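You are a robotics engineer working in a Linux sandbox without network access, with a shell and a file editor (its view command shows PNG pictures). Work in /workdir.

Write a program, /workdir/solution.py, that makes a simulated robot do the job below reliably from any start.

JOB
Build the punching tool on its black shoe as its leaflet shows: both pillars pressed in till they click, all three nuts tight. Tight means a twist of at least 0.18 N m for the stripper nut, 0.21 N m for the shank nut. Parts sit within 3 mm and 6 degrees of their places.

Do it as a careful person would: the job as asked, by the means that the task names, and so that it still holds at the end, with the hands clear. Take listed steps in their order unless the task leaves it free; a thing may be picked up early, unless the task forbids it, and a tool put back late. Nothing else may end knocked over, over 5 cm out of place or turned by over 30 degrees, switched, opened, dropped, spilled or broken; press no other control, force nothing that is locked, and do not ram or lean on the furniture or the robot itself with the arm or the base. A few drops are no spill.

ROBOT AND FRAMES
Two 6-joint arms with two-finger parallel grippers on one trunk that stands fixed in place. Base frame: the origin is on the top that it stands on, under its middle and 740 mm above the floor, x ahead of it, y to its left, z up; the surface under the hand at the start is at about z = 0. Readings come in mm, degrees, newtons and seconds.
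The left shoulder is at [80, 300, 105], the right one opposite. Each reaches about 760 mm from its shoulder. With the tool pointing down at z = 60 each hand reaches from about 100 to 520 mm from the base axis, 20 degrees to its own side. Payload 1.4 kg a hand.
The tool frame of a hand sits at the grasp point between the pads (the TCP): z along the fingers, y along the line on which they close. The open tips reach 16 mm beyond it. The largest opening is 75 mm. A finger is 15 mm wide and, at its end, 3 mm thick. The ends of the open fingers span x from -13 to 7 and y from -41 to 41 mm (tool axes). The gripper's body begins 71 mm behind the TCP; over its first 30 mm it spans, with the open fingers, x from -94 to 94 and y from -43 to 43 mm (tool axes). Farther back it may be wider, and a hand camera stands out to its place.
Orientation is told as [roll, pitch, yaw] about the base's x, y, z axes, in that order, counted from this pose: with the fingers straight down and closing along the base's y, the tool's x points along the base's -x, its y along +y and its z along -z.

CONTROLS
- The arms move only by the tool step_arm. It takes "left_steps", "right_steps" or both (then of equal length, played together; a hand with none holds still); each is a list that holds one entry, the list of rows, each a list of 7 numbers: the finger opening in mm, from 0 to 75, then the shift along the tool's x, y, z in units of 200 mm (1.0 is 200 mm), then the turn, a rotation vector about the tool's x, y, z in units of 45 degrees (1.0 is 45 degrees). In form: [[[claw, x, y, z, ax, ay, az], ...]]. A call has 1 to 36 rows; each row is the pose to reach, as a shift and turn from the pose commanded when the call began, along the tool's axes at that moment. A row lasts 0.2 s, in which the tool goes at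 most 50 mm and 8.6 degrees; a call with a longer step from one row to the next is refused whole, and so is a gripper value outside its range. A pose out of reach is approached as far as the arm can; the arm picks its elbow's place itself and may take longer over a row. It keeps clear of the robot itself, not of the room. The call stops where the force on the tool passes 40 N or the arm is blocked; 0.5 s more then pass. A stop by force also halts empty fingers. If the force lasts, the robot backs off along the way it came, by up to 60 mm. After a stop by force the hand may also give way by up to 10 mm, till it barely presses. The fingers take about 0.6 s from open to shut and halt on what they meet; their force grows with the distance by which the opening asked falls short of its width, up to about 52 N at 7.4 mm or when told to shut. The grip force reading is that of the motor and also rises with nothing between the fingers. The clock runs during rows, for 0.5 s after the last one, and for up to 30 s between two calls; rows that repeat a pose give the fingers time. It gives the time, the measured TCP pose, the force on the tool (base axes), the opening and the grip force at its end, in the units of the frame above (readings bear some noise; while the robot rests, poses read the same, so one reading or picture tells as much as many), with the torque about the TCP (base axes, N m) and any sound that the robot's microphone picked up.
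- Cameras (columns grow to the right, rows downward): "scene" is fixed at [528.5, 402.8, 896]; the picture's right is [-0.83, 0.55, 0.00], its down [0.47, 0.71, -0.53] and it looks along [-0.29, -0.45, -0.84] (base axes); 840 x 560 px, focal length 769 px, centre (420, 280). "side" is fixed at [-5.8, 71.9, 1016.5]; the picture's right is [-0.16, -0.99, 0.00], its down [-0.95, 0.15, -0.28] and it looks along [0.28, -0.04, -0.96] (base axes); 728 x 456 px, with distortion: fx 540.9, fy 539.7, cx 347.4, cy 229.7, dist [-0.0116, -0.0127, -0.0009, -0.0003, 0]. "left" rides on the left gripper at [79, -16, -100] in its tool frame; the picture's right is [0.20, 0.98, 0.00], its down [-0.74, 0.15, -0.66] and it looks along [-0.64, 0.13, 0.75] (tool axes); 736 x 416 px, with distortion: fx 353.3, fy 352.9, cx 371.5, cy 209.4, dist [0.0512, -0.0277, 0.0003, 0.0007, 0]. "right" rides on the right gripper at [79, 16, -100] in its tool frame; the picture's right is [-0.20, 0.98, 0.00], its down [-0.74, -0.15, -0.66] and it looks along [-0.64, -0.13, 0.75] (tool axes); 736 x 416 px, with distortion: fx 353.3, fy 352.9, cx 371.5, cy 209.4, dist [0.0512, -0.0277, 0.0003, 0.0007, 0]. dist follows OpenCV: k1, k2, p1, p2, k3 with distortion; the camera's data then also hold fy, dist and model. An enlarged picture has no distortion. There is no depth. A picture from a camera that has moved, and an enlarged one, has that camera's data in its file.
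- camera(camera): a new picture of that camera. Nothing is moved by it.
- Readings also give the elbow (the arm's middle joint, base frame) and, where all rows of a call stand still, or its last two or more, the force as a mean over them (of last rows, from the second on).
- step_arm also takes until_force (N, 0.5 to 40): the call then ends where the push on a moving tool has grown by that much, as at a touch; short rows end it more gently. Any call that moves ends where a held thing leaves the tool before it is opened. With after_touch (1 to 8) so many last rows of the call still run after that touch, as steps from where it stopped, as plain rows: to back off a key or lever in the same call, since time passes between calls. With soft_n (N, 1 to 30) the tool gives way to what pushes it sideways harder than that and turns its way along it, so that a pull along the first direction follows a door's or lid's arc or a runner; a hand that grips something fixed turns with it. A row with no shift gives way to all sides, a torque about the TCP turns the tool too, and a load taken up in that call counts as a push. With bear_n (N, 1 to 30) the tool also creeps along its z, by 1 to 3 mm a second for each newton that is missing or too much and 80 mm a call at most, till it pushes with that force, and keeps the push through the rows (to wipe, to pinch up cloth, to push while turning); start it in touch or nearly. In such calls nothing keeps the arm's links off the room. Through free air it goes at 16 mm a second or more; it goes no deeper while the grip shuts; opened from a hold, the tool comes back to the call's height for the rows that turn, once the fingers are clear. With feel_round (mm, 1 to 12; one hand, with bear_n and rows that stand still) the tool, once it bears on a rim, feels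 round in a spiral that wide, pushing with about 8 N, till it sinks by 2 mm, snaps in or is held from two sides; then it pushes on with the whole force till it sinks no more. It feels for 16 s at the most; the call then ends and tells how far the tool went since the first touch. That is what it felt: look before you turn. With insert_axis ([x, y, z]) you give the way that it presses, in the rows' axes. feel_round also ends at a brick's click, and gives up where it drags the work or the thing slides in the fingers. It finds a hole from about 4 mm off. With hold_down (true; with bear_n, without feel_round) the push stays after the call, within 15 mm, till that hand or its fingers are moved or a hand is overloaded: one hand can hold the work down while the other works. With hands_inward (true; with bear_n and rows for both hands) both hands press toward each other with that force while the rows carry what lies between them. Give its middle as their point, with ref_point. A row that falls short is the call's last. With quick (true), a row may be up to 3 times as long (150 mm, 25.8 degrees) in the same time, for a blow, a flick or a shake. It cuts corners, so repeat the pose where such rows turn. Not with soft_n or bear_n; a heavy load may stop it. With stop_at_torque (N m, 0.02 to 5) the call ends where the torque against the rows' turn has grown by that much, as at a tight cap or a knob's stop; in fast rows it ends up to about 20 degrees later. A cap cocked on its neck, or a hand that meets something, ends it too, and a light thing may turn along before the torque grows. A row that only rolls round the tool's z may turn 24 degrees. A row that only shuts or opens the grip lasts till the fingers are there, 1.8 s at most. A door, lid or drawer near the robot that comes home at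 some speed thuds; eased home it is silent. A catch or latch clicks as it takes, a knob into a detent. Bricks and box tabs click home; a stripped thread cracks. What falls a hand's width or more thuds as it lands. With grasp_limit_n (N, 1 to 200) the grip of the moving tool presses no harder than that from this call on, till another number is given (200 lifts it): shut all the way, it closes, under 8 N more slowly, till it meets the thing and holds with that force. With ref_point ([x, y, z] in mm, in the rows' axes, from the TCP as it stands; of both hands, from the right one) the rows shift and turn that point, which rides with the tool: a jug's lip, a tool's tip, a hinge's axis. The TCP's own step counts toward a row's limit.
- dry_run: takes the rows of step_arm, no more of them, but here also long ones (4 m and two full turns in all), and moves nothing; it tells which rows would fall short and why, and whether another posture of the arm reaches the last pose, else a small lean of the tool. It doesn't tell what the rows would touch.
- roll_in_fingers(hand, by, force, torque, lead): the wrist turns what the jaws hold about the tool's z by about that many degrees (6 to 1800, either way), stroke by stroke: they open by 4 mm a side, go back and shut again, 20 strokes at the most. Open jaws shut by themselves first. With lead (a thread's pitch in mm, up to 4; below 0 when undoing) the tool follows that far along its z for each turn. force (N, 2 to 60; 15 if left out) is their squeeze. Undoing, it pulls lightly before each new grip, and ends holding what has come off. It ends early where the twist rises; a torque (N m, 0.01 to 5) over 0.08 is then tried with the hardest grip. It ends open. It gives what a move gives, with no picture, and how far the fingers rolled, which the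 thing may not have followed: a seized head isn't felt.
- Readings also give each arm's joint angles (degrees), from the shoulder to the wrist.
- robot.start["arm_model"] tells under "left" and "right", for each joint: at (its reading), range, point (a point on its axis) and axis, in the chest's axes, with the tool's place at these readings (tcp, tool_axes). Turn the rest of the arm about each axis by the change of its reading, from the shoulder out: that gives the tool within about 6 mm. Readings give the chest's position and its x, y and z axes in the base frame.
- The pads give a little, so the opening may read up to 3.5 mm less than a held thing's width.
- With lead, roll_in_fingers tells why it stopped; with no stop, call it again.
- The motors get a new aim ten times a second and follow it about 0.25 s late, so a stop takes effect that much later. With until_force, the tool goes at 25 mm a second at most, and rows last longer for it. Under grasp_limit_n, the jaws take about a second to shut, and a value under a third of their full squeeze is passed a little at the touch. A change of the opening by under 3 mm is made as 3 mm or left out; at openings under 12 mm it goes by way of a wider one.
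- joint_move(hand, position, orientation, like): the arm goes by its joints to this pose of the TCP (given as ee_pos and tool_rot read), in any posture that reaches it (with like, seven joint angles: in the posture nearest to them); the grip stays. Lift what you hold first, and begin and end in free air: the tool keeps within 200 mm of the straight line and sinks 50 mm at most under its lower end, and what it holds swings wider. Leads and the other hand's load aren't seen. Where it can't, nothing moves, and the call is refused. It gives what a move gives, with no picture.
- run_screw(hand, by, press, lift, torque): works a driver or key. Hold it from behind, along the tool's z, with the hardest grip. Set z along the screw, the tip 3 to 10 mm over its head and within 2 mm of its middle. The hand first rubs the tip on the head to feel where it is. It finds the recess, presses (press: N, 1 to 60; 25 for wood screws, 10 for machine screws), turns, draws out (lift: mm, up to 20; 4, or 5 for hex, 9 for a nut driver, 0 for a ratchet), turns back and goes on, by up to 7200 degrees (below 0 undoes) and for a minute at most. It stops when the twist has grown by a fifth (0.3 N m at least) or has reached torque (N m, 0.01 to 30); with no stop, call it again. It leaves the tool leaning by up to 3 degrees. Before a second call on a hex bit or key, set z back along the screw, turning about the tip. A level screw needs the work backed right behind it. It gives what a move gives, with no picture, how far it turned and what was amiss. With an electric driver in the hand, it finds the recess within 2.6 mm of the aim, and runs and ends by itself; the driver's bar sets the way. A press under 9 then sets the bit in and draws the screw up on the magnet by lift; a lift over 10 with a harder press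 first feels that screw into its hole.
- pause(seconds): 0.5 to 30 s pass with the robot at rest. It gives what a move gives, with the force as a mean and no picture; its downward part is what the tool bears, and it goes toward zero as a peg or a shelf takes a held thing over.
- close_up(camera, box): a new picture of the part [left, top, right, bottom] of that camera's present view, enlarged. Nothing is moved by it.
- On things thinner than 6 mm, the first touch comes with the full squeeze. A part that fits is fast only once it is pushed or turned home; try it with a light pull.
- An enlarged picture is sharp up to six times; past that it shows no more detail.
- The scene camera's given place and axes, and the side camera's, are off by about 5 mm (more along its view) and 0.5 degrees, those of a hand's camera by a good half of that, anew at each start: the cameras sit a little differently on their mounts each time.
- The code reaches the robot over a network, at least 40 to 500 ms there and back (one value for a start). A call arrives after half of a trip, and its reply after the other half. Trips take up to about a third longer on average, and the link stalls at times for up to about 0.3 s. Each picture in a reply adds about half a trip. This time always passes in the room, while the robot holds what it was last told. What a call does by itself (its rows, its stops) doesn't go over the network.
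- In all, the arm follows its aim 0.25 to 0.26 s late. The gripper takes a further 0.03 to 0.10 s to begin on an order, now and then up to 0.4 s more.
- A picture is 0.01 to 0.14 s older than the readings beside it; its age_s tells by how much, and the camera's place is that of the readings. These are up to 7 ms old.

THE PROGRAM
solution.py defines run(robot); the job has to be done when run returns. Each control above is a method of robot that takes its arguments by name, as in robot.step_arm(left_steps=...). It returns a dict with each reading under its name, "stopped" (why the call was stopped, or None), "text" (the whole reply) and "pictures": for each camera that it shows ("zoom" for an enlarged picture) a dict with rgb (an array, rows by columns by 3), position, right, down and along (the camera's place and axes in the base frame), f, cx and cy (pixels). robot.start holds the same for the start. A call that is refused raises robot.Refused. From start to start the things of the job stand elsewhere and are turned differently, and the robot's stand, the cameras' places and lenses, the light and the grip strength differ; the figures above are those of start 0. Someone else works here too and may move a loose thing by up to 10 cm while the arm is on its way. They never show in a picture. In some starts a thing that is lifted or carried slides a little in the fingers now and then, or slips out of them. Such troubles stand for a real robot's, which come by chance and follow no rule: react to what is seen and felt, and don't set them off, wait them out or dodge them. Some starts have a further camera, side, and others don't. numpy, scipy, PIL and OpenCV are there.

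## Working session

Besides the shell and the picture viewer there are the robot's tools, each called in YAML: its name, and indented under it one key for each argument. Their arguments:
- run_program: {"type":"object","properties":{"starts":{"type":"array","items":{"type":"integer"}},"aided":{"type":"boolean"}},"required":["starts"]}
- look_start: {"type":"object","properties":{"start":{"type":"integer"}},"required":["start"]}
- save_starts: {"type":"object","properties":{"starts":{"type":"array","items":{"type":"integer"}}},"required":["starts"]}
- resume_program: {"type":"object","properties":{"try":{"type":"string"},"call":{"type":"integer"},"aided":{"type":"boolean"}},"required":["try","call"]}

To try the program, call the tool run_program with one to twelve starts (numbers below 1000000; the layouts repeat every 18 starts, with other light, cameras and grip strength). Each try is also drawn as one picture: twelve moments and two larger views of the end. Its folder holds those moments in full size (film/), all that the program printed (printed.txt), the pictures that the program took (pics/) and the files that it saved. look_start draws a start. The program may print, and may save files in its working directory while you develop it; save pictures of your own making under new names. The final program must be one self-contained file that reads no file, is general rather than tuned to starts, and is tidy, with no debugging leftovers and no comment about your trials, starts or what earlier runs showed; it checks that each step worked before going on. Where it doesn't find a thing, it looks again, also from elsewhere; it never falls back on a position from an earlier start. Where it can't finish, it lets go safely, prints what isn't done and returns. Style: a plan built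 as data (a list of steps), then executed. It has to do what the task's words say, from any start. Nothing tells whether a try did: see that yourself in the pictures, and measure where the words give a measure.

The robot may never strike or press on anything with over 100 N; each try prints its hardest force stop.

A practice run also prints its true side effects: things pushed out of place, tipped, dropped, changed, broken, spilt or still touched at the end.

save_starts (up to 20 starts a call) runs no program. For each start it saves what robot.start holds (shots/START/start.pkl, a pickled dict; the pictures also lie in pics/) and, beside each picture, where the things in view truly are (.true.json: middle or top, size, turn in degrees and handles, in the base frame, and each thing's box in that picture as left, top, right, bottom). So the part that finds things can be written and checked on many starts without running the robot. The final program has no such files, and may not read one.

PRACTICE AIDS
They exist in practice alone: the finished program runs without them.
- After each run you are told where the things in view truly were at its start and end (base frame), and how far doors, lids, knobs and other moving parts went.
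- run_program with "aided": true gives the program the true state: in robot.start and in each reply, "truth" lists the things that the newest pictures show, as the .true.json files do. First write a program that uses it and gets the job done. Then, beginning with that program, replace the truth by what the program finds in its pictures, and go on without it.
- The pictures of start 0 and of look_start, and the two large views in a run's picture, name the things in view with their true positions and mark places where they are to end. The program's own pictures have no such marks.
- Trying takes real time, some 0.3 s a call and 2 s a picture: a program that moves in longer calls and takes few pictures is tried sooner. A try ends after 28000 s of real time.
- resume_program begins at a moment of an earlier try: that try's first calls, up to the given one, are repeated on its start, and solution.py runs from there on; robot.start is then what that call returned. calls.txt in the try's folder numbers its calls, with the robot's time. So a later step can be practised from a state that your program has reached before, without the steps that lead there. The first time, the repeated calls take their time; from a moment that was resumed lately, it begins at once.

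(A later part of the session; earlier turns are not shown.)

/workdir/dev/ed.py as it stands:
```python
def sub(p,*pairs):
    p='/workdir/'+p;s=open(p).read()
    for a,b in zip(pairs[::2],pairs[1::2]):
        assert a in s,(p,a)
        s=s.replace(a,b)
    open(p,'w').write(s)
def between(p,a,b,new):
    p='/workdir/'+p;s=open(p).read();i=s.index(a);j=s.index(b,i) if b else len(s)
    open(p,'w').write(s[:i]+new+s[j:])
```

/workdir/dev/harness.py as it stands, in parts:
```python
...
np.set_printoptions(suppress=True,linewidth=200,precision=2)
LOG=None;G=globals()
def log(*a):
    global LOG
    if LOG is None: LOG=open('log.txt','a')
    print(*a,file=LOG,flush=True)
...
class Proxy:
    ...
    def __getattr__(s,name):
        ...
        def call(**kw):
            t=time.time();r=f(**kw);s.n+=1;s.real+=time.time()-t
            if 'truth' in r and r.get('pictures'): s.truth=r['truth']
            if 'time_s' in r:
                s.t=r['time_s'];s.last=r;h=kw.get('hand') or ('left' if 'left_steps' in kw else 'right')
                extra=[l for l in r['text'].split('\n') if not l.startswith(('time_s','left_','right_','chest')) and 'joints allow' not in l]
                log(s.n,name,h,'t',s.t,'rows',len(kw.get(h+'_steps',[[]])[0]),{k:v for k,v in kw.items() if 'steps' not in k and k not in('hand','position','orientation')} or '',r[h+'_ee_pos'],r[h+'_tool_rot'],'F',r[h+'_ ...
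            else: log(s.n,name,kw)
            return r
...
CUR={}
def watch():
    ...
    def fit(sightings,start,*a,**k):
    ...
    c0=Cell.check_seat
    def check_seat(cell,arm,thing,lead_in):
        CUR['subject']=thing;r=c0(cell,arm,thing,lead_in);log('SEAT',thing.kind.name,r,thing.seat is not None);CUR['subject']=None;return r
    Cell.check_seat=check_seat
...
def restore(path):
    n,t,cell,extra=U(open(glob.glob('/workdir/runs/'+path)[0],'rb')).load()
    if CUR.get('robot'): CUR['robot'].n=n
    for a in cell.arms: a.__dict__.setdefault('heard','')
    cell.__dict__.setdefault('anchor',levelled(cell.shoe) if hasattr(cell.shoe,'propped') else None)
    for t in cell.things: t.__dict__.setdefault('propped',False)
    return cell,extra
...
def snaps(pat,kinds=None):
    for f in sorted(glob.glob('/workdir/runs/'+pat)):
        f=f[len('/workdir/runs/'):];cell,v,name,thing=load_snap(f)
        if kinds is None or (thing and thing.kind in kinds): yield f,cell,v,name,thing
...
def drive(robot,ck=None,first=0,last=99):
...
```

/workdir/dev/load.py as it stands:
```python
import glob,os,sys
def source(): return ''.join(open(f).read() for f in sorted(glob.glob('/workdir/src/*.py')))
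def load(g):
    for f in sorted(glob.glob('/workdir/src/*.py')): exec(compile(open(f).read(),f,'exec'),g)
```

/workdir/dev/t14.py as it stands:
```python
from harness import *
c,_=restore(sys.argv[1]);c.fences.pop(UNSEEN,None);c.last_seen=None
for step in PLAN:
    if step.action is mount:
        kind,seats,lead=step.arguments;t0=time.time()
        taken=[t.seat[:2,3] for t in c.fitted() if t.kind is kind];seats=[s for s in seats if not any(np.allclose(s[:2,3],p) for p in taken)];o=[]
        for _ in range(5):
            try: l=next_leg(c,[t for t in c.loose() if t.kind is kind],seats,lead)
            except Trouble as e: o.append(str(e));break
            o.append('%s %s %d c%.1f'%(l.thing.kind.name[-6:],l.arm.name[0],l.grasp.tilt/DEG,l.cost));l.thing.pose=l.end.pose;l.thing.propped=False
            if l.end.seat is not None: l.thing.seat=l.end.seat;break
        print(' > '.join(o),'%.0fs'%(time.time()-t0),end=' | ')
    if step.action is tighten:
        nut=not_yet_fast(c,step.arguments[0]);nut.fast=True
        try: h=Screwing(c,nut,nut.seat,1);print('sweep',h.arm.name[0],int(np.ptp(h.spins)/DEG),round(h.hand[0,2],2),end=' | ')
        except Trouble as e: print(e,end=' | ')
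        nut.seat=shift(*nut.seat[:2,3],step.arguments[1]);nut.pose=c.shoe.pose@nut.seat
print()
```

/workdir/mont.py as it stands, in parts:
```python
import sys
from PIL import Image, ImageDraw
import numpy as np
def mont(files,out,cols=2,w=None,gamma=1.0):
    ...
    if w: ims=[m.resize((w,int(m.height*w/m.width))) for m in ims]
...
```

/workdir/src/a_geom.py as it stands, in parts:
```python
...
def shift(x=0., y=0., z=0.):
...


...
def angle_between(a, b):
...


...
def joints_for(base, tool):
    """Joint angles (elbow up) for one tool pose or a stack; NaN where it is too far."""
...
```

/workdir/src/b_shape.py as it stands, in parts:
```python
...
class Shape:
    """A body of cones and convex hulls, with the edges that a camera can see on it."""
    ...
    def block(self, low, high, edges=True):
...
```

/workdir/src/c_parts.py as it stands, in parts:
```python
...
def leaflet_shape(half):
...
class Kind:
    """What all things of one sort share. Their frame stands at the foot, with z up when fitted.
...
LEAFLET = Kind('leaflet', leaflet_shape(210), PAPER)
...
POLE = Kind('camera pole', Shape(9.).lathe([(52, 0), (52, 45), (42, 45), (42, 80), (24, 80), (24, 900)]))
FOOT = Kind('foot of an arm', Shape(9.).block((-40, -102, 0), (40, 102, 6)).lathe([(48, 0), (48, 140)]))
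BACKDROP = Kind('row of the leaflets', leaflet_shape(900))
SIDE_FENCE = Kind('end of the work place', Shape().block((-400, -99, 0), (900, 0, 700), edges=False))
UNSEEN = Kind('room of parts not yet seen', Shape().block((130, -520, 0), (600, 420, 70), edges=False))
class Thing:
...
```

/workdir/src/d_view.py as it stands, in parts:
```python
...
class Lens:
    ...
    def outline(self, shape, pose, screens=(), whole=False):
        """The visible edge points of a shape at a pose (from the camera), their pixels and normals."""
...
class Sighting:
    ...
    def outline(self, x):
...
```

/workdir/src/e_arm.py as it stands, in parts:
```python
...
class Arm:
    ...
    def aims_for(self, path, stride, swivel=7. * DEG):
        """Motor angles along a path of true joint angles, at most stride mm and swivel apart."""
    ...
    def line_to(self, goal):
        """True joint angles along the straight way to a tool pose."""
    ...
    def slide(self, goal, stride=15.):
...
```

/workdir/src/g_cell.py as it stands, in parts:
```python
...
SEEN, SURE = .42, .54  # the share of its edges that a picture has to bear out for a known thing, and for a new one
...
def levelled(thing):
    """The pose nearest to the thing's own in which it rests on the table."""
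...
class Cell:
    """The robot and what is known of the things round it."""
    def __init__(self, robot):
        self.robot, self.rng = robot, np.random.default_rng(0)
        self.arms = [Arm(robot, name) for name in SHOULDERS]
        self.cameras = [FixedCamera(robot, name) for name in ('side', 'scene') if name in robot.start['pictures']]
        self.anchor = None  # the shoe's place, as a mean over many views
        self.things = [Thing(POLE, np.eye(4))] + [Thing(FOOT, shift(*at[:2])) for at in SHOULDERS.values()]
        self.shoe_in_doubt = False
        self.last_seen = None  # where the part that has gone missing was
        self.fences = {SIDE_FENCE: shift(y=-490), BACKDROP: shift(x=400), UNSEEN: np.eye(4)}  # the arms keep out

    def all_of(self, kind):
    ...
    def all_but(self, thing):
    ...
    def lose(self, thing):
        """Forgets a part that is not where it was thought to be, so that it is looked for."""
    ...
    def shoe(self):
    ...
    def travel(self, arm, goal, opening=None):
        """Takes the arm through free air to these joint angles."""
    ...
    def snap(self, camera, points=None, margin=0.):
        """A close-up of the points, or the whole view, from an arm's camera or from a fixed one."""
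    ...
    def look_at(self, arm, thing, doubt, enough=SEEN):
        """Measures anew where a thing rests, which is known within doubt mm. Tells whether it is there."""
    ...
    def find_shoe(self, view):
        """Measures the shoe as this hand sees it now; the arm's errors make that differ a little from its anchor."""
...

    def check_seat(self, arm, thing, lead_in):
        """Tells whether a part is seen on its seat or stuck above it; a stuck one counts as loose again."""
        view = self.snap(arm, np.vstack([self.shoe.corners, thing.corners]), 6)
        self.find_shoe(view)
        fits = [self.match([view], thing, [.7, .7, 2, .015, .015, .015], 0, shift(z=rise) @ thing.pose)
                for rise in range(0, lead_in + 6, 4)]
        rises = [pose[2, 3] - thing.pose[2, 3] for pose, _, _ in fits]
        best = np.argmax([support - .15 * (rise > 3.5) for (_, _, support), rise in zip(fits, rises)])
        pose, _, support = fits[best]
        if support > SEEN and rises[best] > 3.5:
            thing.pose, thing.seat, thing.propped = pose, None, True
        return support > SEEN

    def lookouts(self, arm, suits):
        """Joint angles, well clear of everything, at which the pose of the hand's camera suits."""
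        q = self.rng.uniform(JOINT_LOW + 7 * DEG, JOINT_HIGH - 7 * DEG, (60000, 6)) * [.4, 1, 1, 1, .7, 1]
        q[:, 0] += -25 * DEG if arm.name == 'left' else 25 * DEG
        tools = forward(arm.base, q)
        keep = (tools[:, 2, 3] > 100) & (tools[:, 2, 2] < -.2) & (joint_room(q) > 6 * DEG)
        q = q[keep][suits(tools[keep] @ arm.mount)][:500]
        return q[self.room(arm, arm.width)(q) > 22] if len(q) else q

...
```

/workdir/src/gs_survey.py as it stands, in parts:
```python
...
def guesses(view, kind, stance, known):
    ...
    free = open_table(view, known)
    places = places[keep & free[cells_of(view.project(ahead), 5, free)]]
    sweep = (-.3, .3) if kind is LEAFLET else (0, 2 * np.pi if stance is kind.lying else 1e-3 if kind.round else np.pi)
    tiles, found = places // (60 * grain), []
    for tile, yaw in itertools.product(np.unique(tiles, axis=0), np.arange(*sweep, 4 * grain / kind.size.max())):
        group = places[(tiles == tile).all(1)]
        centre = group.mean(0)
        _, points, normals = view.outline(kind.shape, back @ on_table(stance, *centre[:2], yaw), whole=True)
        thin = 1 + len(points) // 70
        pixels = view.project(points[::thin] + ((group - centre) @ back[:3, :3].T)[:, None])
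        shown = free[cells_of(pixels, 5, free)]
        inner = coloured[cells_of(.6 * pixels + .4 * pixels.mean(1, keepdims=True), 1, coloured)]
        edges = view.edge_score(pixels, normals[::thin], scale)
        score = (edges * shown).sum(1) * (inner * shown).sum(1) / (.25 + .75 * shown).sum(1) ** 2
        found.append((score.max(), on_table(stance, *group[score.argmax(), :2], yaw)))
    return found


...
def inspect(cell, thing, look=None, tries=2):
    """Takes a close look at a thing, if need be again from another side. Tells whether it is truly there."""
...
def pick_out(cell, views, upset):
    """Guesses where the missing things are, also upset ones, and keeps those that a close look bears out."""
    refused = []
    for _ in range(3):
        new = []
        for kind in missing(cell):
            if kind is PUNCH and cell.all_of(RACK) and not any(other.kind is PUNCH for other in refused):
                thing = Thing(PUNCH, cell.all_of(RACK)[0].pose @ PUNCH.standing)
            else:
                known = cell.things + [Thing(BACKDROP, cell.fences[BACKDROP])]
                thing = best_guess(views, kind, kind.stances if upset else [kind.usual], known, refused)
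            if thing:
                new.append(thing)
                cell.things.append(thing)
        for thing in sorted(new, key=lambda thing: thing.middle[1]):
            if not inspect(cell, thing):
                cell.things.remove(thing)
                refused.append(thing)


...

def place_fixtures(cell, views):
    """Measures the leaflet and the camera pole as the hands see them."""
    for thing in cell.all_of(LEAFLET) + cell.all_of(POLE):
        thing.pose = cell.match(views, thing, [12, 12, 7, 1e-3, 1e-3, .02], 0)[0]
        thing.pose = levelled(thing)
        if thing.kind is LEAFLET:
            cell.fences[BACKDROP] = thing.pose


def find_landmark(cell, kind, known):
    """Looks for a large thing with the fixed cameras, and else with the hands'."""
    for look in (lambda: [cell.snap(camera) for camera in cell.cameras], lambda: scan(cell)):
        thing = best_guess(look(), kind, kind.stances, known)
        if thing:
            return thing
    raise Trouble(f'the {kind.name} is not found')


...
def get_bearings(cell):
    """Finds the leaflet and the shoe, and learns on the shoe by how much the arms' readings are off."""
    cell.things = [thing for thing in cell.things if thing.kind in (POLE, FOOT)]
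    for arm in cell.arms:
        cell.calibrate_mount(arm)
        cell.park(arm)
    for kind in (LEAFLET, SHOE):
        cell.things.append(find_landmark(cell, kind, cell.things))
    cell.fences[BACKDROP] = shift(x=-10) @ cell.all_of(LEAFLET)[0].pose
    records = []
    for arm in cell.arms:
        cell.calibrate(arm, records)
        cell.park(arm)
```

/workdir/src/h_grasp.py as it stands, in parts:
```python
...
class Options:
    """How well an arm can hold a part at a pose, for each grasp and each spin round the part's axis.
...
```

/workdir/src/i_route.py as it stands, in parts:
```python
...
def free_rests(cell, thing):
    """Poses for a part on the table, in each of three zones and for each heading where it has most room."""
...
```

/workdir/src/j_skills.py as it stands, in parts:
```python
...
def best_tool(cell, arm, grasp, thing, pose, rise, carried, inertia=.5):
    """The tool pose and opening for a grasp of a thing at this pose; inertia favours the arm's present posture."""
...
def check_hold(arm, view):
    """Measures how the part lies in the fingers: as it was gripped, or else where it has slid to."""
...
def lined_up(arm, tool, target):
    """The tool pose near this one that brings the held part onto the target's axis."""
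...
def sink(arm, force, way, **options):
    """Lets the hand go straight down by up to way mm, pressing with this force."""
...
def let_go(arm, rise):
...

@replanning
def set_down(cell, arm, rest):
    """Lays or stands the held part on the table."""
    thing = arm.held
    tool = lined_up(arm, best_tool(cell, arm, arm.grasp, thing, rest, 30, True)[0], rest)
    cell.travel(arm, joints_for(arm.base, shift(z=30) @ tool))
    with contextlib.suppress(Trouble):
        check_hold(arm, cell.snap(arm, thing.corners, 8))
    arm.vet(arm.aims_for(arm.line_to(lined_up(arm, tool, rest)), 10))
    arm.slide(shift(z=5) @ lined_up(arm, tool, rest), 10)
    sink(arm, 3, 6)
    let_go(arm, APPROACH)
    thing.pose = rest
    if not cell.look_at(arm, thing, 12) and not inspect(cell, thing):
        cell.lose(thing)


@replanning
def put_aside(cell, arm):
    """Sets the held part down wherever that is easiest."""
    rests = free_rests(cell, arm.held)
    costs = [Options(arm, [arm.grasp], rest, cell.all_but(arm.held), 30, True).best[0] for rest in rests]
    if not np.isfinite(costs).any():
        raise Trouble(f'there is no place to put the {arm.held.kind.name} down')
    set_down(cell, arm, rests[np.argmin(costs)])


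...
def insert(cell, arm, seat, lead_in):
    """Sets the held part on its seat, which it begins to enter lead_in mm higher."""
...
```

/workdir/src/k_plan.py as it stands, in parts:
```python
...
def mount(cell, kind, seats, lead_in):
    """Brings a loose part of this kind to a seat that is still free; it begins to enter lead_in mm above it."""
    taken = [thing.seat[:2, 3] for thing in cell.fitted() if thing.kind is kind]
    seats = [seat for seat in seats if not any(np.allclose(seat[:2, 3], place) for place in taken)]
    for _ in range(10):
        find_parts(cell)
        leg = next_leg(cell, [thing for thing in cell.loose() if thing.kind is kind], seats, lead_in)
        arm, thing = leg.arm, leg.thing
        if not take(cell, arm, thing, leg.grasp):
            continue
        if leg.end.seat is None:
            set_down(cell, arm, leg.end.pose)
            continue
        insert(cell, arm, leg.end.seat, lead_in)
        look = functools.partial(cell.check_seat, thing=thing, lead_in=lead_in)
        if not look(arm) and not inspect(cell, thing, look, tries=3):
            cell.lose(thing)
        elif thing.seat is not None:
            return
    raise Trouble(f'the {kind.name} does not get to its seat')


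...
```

```bash
cd /workdir/dev; cat > /tmp/e.py <<'E'
from ed import *
between('src/j_skills.py','@replanning\ndef set_down(','@replanning\ndef insert(','''@replanning
def bring_over(cell, arm, rests):
    """Carries the held part to just above the easiest of these resting poses, and gives that one."""
    thing = arm.held
    rest = min(rests, key=lambda rest: Options(arm, [arm.grasp], rest, cell.all_but(thing), 30, True).best[0])
    tool = lined_up(arm, best_tool(cell, arm, arm.grasp, thing, rest, 30, True)[0], rest)
    cell.travel(arm, joints_for(arm.base, shift(z=30) @ tool))
    with contextlib.suppress(Trouble):
        check_hold(arm, cell.snap(arm, thing.corners, 8))
    arm.vet(arm.aims_for(arm.line_to(lined_up(arm, tool, rest)), 10))
    arm.slide(shift(z=5) @ lined_up(arm, tool, rest), 10)
    return rest


def set_down(cell, arm, rests):
    """Lays or stands the held part on the table."""
    thing, rest = arm.held, bring_over(cell, arm, rests)
    sink(arm, 3, 6)
    let_go(arm, APPROACH)
    thing.pose = rest
    if not cell.look_at(arm, thing, 12) and not inspect(cell, thing):
        cell.lose(thing)


''')
sub('src/k_plan.py','set_down(cell, arm, leg.end.pose)','set_down(cell, arm, [leg.end.pose])','put_aside(cell, arm)','set_down(cell, arm, free_rests(cell, arm.held))',
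'thing=thing, lead_in=lead_in)','thing=thing, lead_in=lead_in, doubts=[])','for _ in range(10):','for _ in range(14):')
between('src/g_cell.py','    def check_seat(','    def lookouts','''    def check_seat(self, arm, thing, lead_in, doubts):
        """Tells whether it is now sure that a part is on its seat, or stuck above it and so loose again.

        One view may mistake the height, so doubts collects how high it seemed to be stuck, and seen from where.
        """
        view = self.snap(arm, np.vstack([self.shoe.corners, thing.corners]), 6)
        self.find_shoe(view)
        fits = [self.match([view], thing, [.7, .7, 2, .015, .015, .015], 0, shift(z=rise) @ thing.pose)
                for rise in range(0, lead_in + 6, 4)]
        rises = [pose[2, 3] - thing.pose[2, 3] for pose, _, _ in fits]
        best = np.argmax([support - .15 * (rise > 3.5) for (_, _, support), rise in zip(fits, rises)])
        pose, _, support = fits[best]
        if support < SEEN or rises[best] < 3.5:
            return support > SEEN
        sight = thing.middle - view.pose[:3, 3]
        if any(abs(rise - rises[best]) < 5 and angle_between(sight, other) > 20 * DEG for rise, other in doubts):
            thing.pose, thing.seat, thing.propped = pose, None, True
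        doubts.append((rises[best], sight))
        return thing.seat is None

''')
sub('src/g_cell.py','''BACKDROP: shift(x=400), UNSEEN: np.eye(4)}  # the arms keep out''','''BACKDROP: shift(x=400), UNSEEN: np.eye(4)}  # the arms keep out''')
sub('src/c_parts.py','''BACKDROP = Kind('row of the leaflets', leaflet_shape(900))
''','''BACKDROP = Kind('row in which leaflets may stand', leaflet_shape(900))
WALL = Kind('wall behind the leaflets', Shape().block((0, -900, 0), (99, 1200, 900), edges=False))
''')
between('src/gs_survey.py','def place_fixtures(','def find_landmark','''def place_fixtures(cell, views):
    """Measures the camera pole, the leaflet and the one of the next work place, as the hands see them."""
    for thing in cell.all_of(LEAFLET) + cell.all_of(POLE):
        thing.pose = cell.match(views, thing, [12, 12, 7, 1e-3, 1e-3, .02], 0)[0]
        thing.pose = levelled(thing)
    x, y = cell.all_of(LEAFLET)[0].pose[:2, 3]
    cell.fences[WALL] = shift(x + LEAFLET.size[0])
    if BACKDROP in cell.fences:
        cell.fences[BACKDROP] = shift(x)
        pose, _, support = max((cell.match(views, Thing(LEAFLET, shift(x + 10, y + along)), [30, 30, 3, 1e-3, 1e-3, .02], 40)
                                for along in range(470, 780, 45)), key=lambda fit: fit[2])
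        if support > SURE:
            cell.things.append(Thing(LEAFLET, levelled(Thing(LEAFLET, pose))))
            del cell.fences[BACKDROP]


''')
sub('src/gs_survey.py','''                known = cell.things + [Thing(BACKDROP, cell.fences[BACKDROP])]
''','''                known = cell.things + [Thing(WALL, cell.fences[WALL])]
''','''    cell.fences[BACKDROP] = shift(x=-10) @ cell.all_of(LEAFLET)[0].pose
''','''    x = cell.all_of(LEAFLET)[0].pose[0, 3] - 15
    cell.fences.update({BACKDROP: shift(x), WALL: shift(x + LEAFLET.size[0])})
''','''        thin = 1 + len(points) // 70
''','''        if len(points) < 8:
            continue
        thin = 1 + len(points) // 70
''')
sub('dev/harness.py','''    def check_seat(cell,arm,thing,lead_in):
        CUR['subject']=thing;r=c0(cell,arm,thing,lead_in);''','''    def check_seat(cell,arm,thing,lead_in,doubts):
        CUR['subject']=thing;m=CUR.get('mute');CUR['mute']=True;r=c0(cell,arm,thing,lead_in,doubts);CUR['mute']=m;log('   doubts',[round(d[0]) for d in doubts]);''',
'''    for a in cell.arms: a.__dict__.setdefault('heard','')''','''    for a in cell.arms: a.__dict__.setdefault('heard','');a.__dict__.setdefault('barred',np.zeros((0,6)))''',
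'''            else: log(s.n,name,kw)''','''            elif name=='dry_run':
                s.n-=DRY
                if 'every row' not in r['text']: log(s.n,'VET',r['text'][:250].replace('\\n',' '))
            else: log(s.n,name,kw)''','LOG=None;','LOG=None;DRY=0;')
E
PYTHONPATH=. python /tmp/e.py; cd /workdir; head -5 runs/028_start19/calls.txt; tail -2 runs/028_start19/calls.txt | cut -c1-200; cat > /tmp/a.py <<'E'
import sys;sys.path.insert(0,'/workdir/dev')
from harness import *
for s in (18,19,22,27,32,34):
    cell,_=restore(f'027_start{s}/ck/*s01.pkl')
    views=[v for f,c,v,name,thing in snaps(f'027_start{s}/snaps/00[3-6]*scan*')]
    t0=time.time();m0=Cell.match;sups=[]
    def match(*a,**k): r=m0(*a,**k);sups.append((round(r[2],2),int(r[0][1,3])));return r
    Cell.match=match;place_fixtures(cell,views);Cell.match=m0
    print(s,[t.pose[:2,3] for t in cell.all_of(LEAFLET)],sups[2:],round(time.time()-t0))
E
OMP_NUM_THREADS=1 python /tmp/a.py
```

```text
1 2.0 s step_arm
2 4.2 s step_arm
3 4.3 s dry_run
4 4.4 s dry_run
5 4.5 s dry_run
1529 151.4 s dry_run
1530 151.5 s dry_runTraceback (most recent call last):
  File "/tmp/a.py", line 4, in <module>
    cell,_=restore(f'027_start{s}/ck/*s01.pkl')
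           ~~~~~~~^^^^^^^^^^^^^^^^^^^^^^^^^^^^^
  File "/workdir/dev/harness.py", line 106, in restore
    n,t,cell,extra=U(open(glob.glob('/workdir/runs/'+path)[0],'rb')).load()
                   ~~~~~~~~~~~~~~~~~~~~~~~~~~~~~~~~~~~~~~~~~~~~~~~~~~~~~~^^
  File "/workdir/dev/harness.py", line 99, in persistent_load
    def persistent_load(s,p): return CUR.get('robot') if p=='robot' else KINDS[p]
                                                                         ~~~~~^^^
KeyError: 'row of the leaflets'
```

```bash
cd /workdir; sed -i "s/^NAMES={/KINDS['row of the leaflets']=BACKDROP\nNAMES={/" dev/harness.py; OMP_NUM_THREADS=1 python /tmp/a.py
```

```text
18 [array([517.34, -51.34]), array([519.35, 656.63])] [(0.29, 389), (0.42, 470), (0.51, 512), (0.57, 546), (0.61, 584), (0.75, 656), (0.74, 656)] 2
19 [array([409.66, -52.84]), array([413.22, 538.87])] [(0.35, 438), (0.41, 473), (0.5, 511), (0.84, 538), (0.55, 568), (0.53, 650), (0.77, 657)] 1
22 [array([ 498.47, -212.97]), array([514.09, 443.94])] [(0.38, 263), (0.41, 305), (0.45, 346), (0.53, 401), (0.65, 443), (0.63, 476), (0.65, 525)] 2
27 [array([470.1 , -54.75]), array([455.25, 547.7 ])] [(0.29, 389), (0.37, 457), (0.24, 519), (0.9, 547), (0.39, 597), (0.87, 642), (0.88, 667)] 1
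32 [array([521.31, -48.2 ]), array([518.73, 544.72])] [(0.26, 420), (0.33, 442), (0.58, 537), (0.87, 544), (0.63, 575), (0.71, 655), (0.63, 654)] 1
34 [array([474.25, -53.21]), array([477.67, 656.07])] [(0.29, 425), (0.36, 471), (0.66, 540), (0.66, 540), (0.52, 568), (0.57, 650), (0.74, 656)] 1
```

```bash
cd /workdir/dev; cat > /tmp/e.py <<'E'
from ed import *
between('src/gs_survey.py','def place_fixtures(','def find_landmark','''def place_fixtures(cell, views):
    """Measures the camera pole, the leaflet and the one of the next work place, as the hands see them."""
    def weight(fit):
        return (fit[2] - .2) * sum(len(view.outline(LEAFLET.shape, inv(view.pose) @ fit[0])[0]) for view in views)

    for thing in cell.all_of(LEAFLET) + cell.all_of(POLE):
        thing.pose = cell.match(views, thing, [12, 12, 7, 1e-3, 1e-3, .02], 0)[0]
        thing.pose = levelled(thing)
    x, y = cell.all_of(LEAFLET)[0].pose[:2, 3]
    cell.fences[WALL] = shift(x + LEAFLET.size[0])
    if BACKDROP in cell.fences:
        trials = [Thing(LEAFLET, shift(x + 10, y + along)) for along in range(470, 780, 30)]
        pose, _, support = max((cell.match(views, thing, [30, 30, 3, 1e-3, 1e-3, .02], 30) for thing in trials),
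                               key=weight)
        if support > SEEN:
            cell.things.append(Thing(LEAFLET, levelled(Thing(LEAFLET, pose))))
            del cell.fences[BACKDROP]


''')
E
PYTHONPATH=. python /tmp/e.py; cd ..;  OMP_NUM_THREADS=1 python /tmp/a.py
```

```text
18 [array([517.34, -51.34]), array([519.43, 656.72])] [(0.34, 422), (0.38, 445), (0.45, 478), (0.51, 512), (0.56, 546), (0.56, 558), (0.6, 593), (0.6, 632), (0.76, 656), (0.55, 679), (0.55, 713)] 2
19 [array([409.66, -52.84]), array([413.22, 538.87])] [(0.36, 438), (0.41, 466), (0.44, 492), (0.5, 511), (0.84, 538), (0.55, 564), (0.52, 592), (0.53, 650), (0.77, 657), (0.76, 657), (0.08, 721)] 2
22 [array([ 498.47, -212.97]), array([510.2 , 443.11])] [(0.38, 251), (0.4, 298), (0.41, 313), (0.45, 360), (0.49, 384), (0.55, 417), (0.62, 443), (0.62, 468), (0.64, 494), (0.62, 534), (0.7, 556)] 3
27 [array([470.1 , -54.75]), array([455.25, 547.7 ])] [(0.15, 420), (0.28, 444), (0.38, 477), (0.2, 521), (0.7, 548), (0.9, 547), (0.39, 597), (0.85, 642), (0.87, 643), (0.88, 667), (0.87, 727)] 2
32 [array([521.31, -48.2 ]), array([517.34, 552.53])] [(0.24, 420), (0.35, 456), (0.45, 488), (0.52, 520), (0.74, 545), (0.82, 552), (0.63, 575), (0.71, 655), (0.71, 655), (0.79, 659), (0.57, 755)] 2
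34 [array([474.25, -53.21]), array([476.97, 540.43])] [(0.29, 425), (0.34, 456), (0.4, 482), (0.53, 519), (0.66, 540), (0.55, 550), (0.48, 572), (0.52, 625), (0.57, 650), (0.74, 656), (0.79, 722)] 2
```

```bash
cd /workdir/dev; cat > /tmp/e.py <<'E'
from ed import *
between('src/gs_survey.py','def place_fixtures(','def find_landmark','''def place_fixtures(cell, views):
    """Measures the camera pole, the leaflet and the one of the next work place, as the hands see them."""
    for thing in cell.all_of(LEAFLET)[:1] + cell.all_of(POLE):
        thing.pose = cell.match(views, thing, [12, 12, 7, 1e-3, 1e-3, .02], 0)[0]
        thing.pose = levelled(thing)
    x, y = cell.all_of(LEAFLET)[0].pose[:2, 3]
    cell.fences[WALL], fits = shift(x + LEAFLET.size[0]), []
    for view, along in itertools.product(views, range(470, 780, 30)) if BACKDROP in cell.fences else ():
        trial = Thing(LEAFLET, shift(x + 10, y + along))
        pose, covariance, support = cell.match([view], trial, [30, 30, 1, 1e-3, 1e-3, .02], 30)
        if support > SURE and covariance[1, 1] < 4:
            fits.append(((support - .4) * len(view.outline(LEAFLET.shape, inv(view.pose) @ pose)[0]), pose))
    if fits:
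        cell.things.append(Thing(LEAFLET, levelled(Thing(LEAFLET, max(fits, key=lambda fit: fit[0])[1]))))
        del cell.fences[BACKDROP]


''')
E
PYTHONPATH=. python /tmp/e.py; cd ..; cat > /tmp/a.py <<'E'
import sys;sys.path.insert(0,'/workdir/dev')
from harness import *
for run,ck in [(f'027_start{s}','*s01') for s in (18,19,22,27,32,34)]+[(f'026_start{s}','*bear') for s in (27,32,34)]:
    cell,_=restore(f'{run}/ck/{ck}.pkl')
    views=[v for f,c,v,name,thing in snaps(f'{run}/snaps/00[3-6]*scan*')]
    t0=time.time();m0=Cell.match;sups=[]
    def match(c,vs,*a,**k):
        r=m0(c,vs,*a,**k)
        if len(vs)==1 and r[2]>SURE and r[1][1,1]<4: sups.append((round((r[2]-.4)*len(vs[0].outline(LEAFLET.shape,inv(vs[0].pose)@r[0])[0])),round(r[2],2),int(r[0][1,3])))
        return r
    Cell.match=match;place_fixtures(cell,views);Cell.match=m0
    print(run,[t.pose[:2,3] for t in cell.all_of(LEAFLET)],sorted(set(sups))[::-1][:7],round(time.time()-t0))
E
OMP_NUM_THREADS=1 python /tmp/a.py
```

```text
027_start18 [array([517.34, -51.34]), array([518.78, 542.47])] [(37, 0.89, 542), (29, 0.78, 553), (26, 0.81, 657), (21, 0.69, 527), (20, 0.67, 595), (19, 0.68, 633), (18, 0.7, 679)] 2
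027_start19 [array([409.66, -52.84]), array([416.22, 541.94])] [(26, 0.82, 541), (11, 0.77, 657), (11, 0.76, 657), (10, 0.81, 543), (8, 0.65, 653), (5, 0.57, 573), (4, 0.56, 490)] 2
027_start22 [array([ 498.47, -212.97]), array([511.5 , 441.15])] [(31, 0.9, 441), (17, 0.65, 359), (13, 0.88, 444), (13, 0.59, 331), (7, 0.68, 444), (7, 0.64, 417)] 3
027_start27 [array([470.1 , -54.75])] [] 2
027_start32 [array([521.31, -48.2 ]), array([518.97, 544.78])] [(25, 0.9, 544), (20, 0.79, 553), (18, 0.8, 658), (16, 0.72, 445), (16, 0.72, 444), (14, 0.71, 655), (13, 0.65, 575)] 2
027_start34 [array([474.25, -53.21]), array([476.21, 537.27])] [(33, 0.95, 537), (28, 0.95, 543), (27, 0.95, 543), (14, 0.81, 658), (12, 0.73, 654), (11, 0.71, 654), (11, 0.64, 573)] 2
026_start27 [array([467.05, -47.88]), array([456.18, 547.15])] [(27, 0.96, 547), (22, 0.95, 551), (21, 0.82, 557), (19, 0.89, 660), (15, 0.78, 657), (15, 0.73, 402), (14, 0.71, 445)] 2
026_start32 [array([532.17, -48.65]), array([518.3 , 544.12])] [(25, 0.89, 544), (20, 0.89, 661), (20, 0.79, 552), (17, 0.73, 443), (11, 0.62, 525), (9, 0.66, 670)] 1
026_start34 [array([469.25, -55.25]), array([486.36, 538.75])] [(5, 0.63, 549), (5, 0.62, 538)] 2
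```

```bash
cd /workdir/dev; for s in 18 19 27 32 34; do echo $s; OMP_NUM_THREADS=1 python t14.py "027_start$s/ck/*s02.pkl"; done 2>&1 | cut -c1-700
```

```text
18
die l 0 c4.4 1s | er bar r 0 c3.0 0s | er nut r 14 c2.0 1s | sweep l 240 0.0 | er nut r 14 c2.1 0s | sweep r 240 0.0 | pillar r 67 c5.5 1s | pillar r 67 c10.5 4s | spring r 29 c2.7 1s | spring r 22 c3.9 0s |  plate r -7 c4.0 0s | punch l 37 c4.3 0s | nk nut l 65 c5.4 0s | sweep r 225 0.17 | 
19
die l 0 c4.4 1s | er bar r 7 c4.6 0s | er nut r 14 c1.9 1s | sweep l 240 0.0 | er nut r 14 c2.1 1s | sweep l 240 0.0 | pillar r 67 c7.8 2s | pillar l 59 c9.7 4s | spring l 22 c2.7 1s | spring l 29 c3.1 0s |  plate r -7 c3.5 0s | punch l 22 c3.8 0s | nk nut l 59 c8.8 7s | sweep l 230 0.17 | 
27
die l 7 c4.9 0s | er bar r 7 c2.5 0s | er nut r 14 c2.0 1s | sweep r 240 0.0 | er nut r 14 c2.1 1s | sweep r 240 0.0 | pillar r 75 c7.3 1s | pillar l -82 c2.0 > pillar l 67 c5.5 5s | spring r 29 c2.5 1s | spring l 22 c2.9 0s |  plate r 0 c3.6 0s | punch l 22 c3.7 0s | nk nut r 55 c6.5 0s | sweep l 239 0.0 | 
32
pillar l 112 c1.5 > die r 0 c3.9 4s | er bar r 0 c3.0 0s | er nut r 7 c2.0 1s | sweep r 239 0.0 | er nut r 29 c3.2 0s | sweep r 240 0.0 | pillar l 67 c6.8 1s | pillar l 75 c7.9 1s | spring r 29 c2.6 1s | spring l 22 c4.7 0s |  plate r -7 c3.5 0s | punch l 37 c4.3 0s | nk nut r 75 c6.0 0s | sweep r 240 0.0 | 
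34
die l 7 c4.5 1s | er bar r -7 c3.3 0s | er nut r 14 c1.9 1s | sweep r 240 0.0 | er nut r 14 c2.0 0s | sweep r 240 0.0 | pillar l 67 c6.9 1s | pillar l -82 c1.5 > pillar r 67 c5.6 5s | spring l 29 c2.6 0s | spring r 29 c2.7 0s |  plate r 7 c3.8 0s | punch l 29 c3.9 0s | nk nut r -110 c6.7 > nk nut l 70 c5.5 7s | sweep r 210 0.17 | 
```

```bash
cd /workdir; cat > dev/stub.py <<'E'
import sys;sys.path.insert(0,'/workdir/dev')
from harness import *
def run(robot): drive(robot)
E
cp dev/stub.py solution.py
```

```text
(no output)
```

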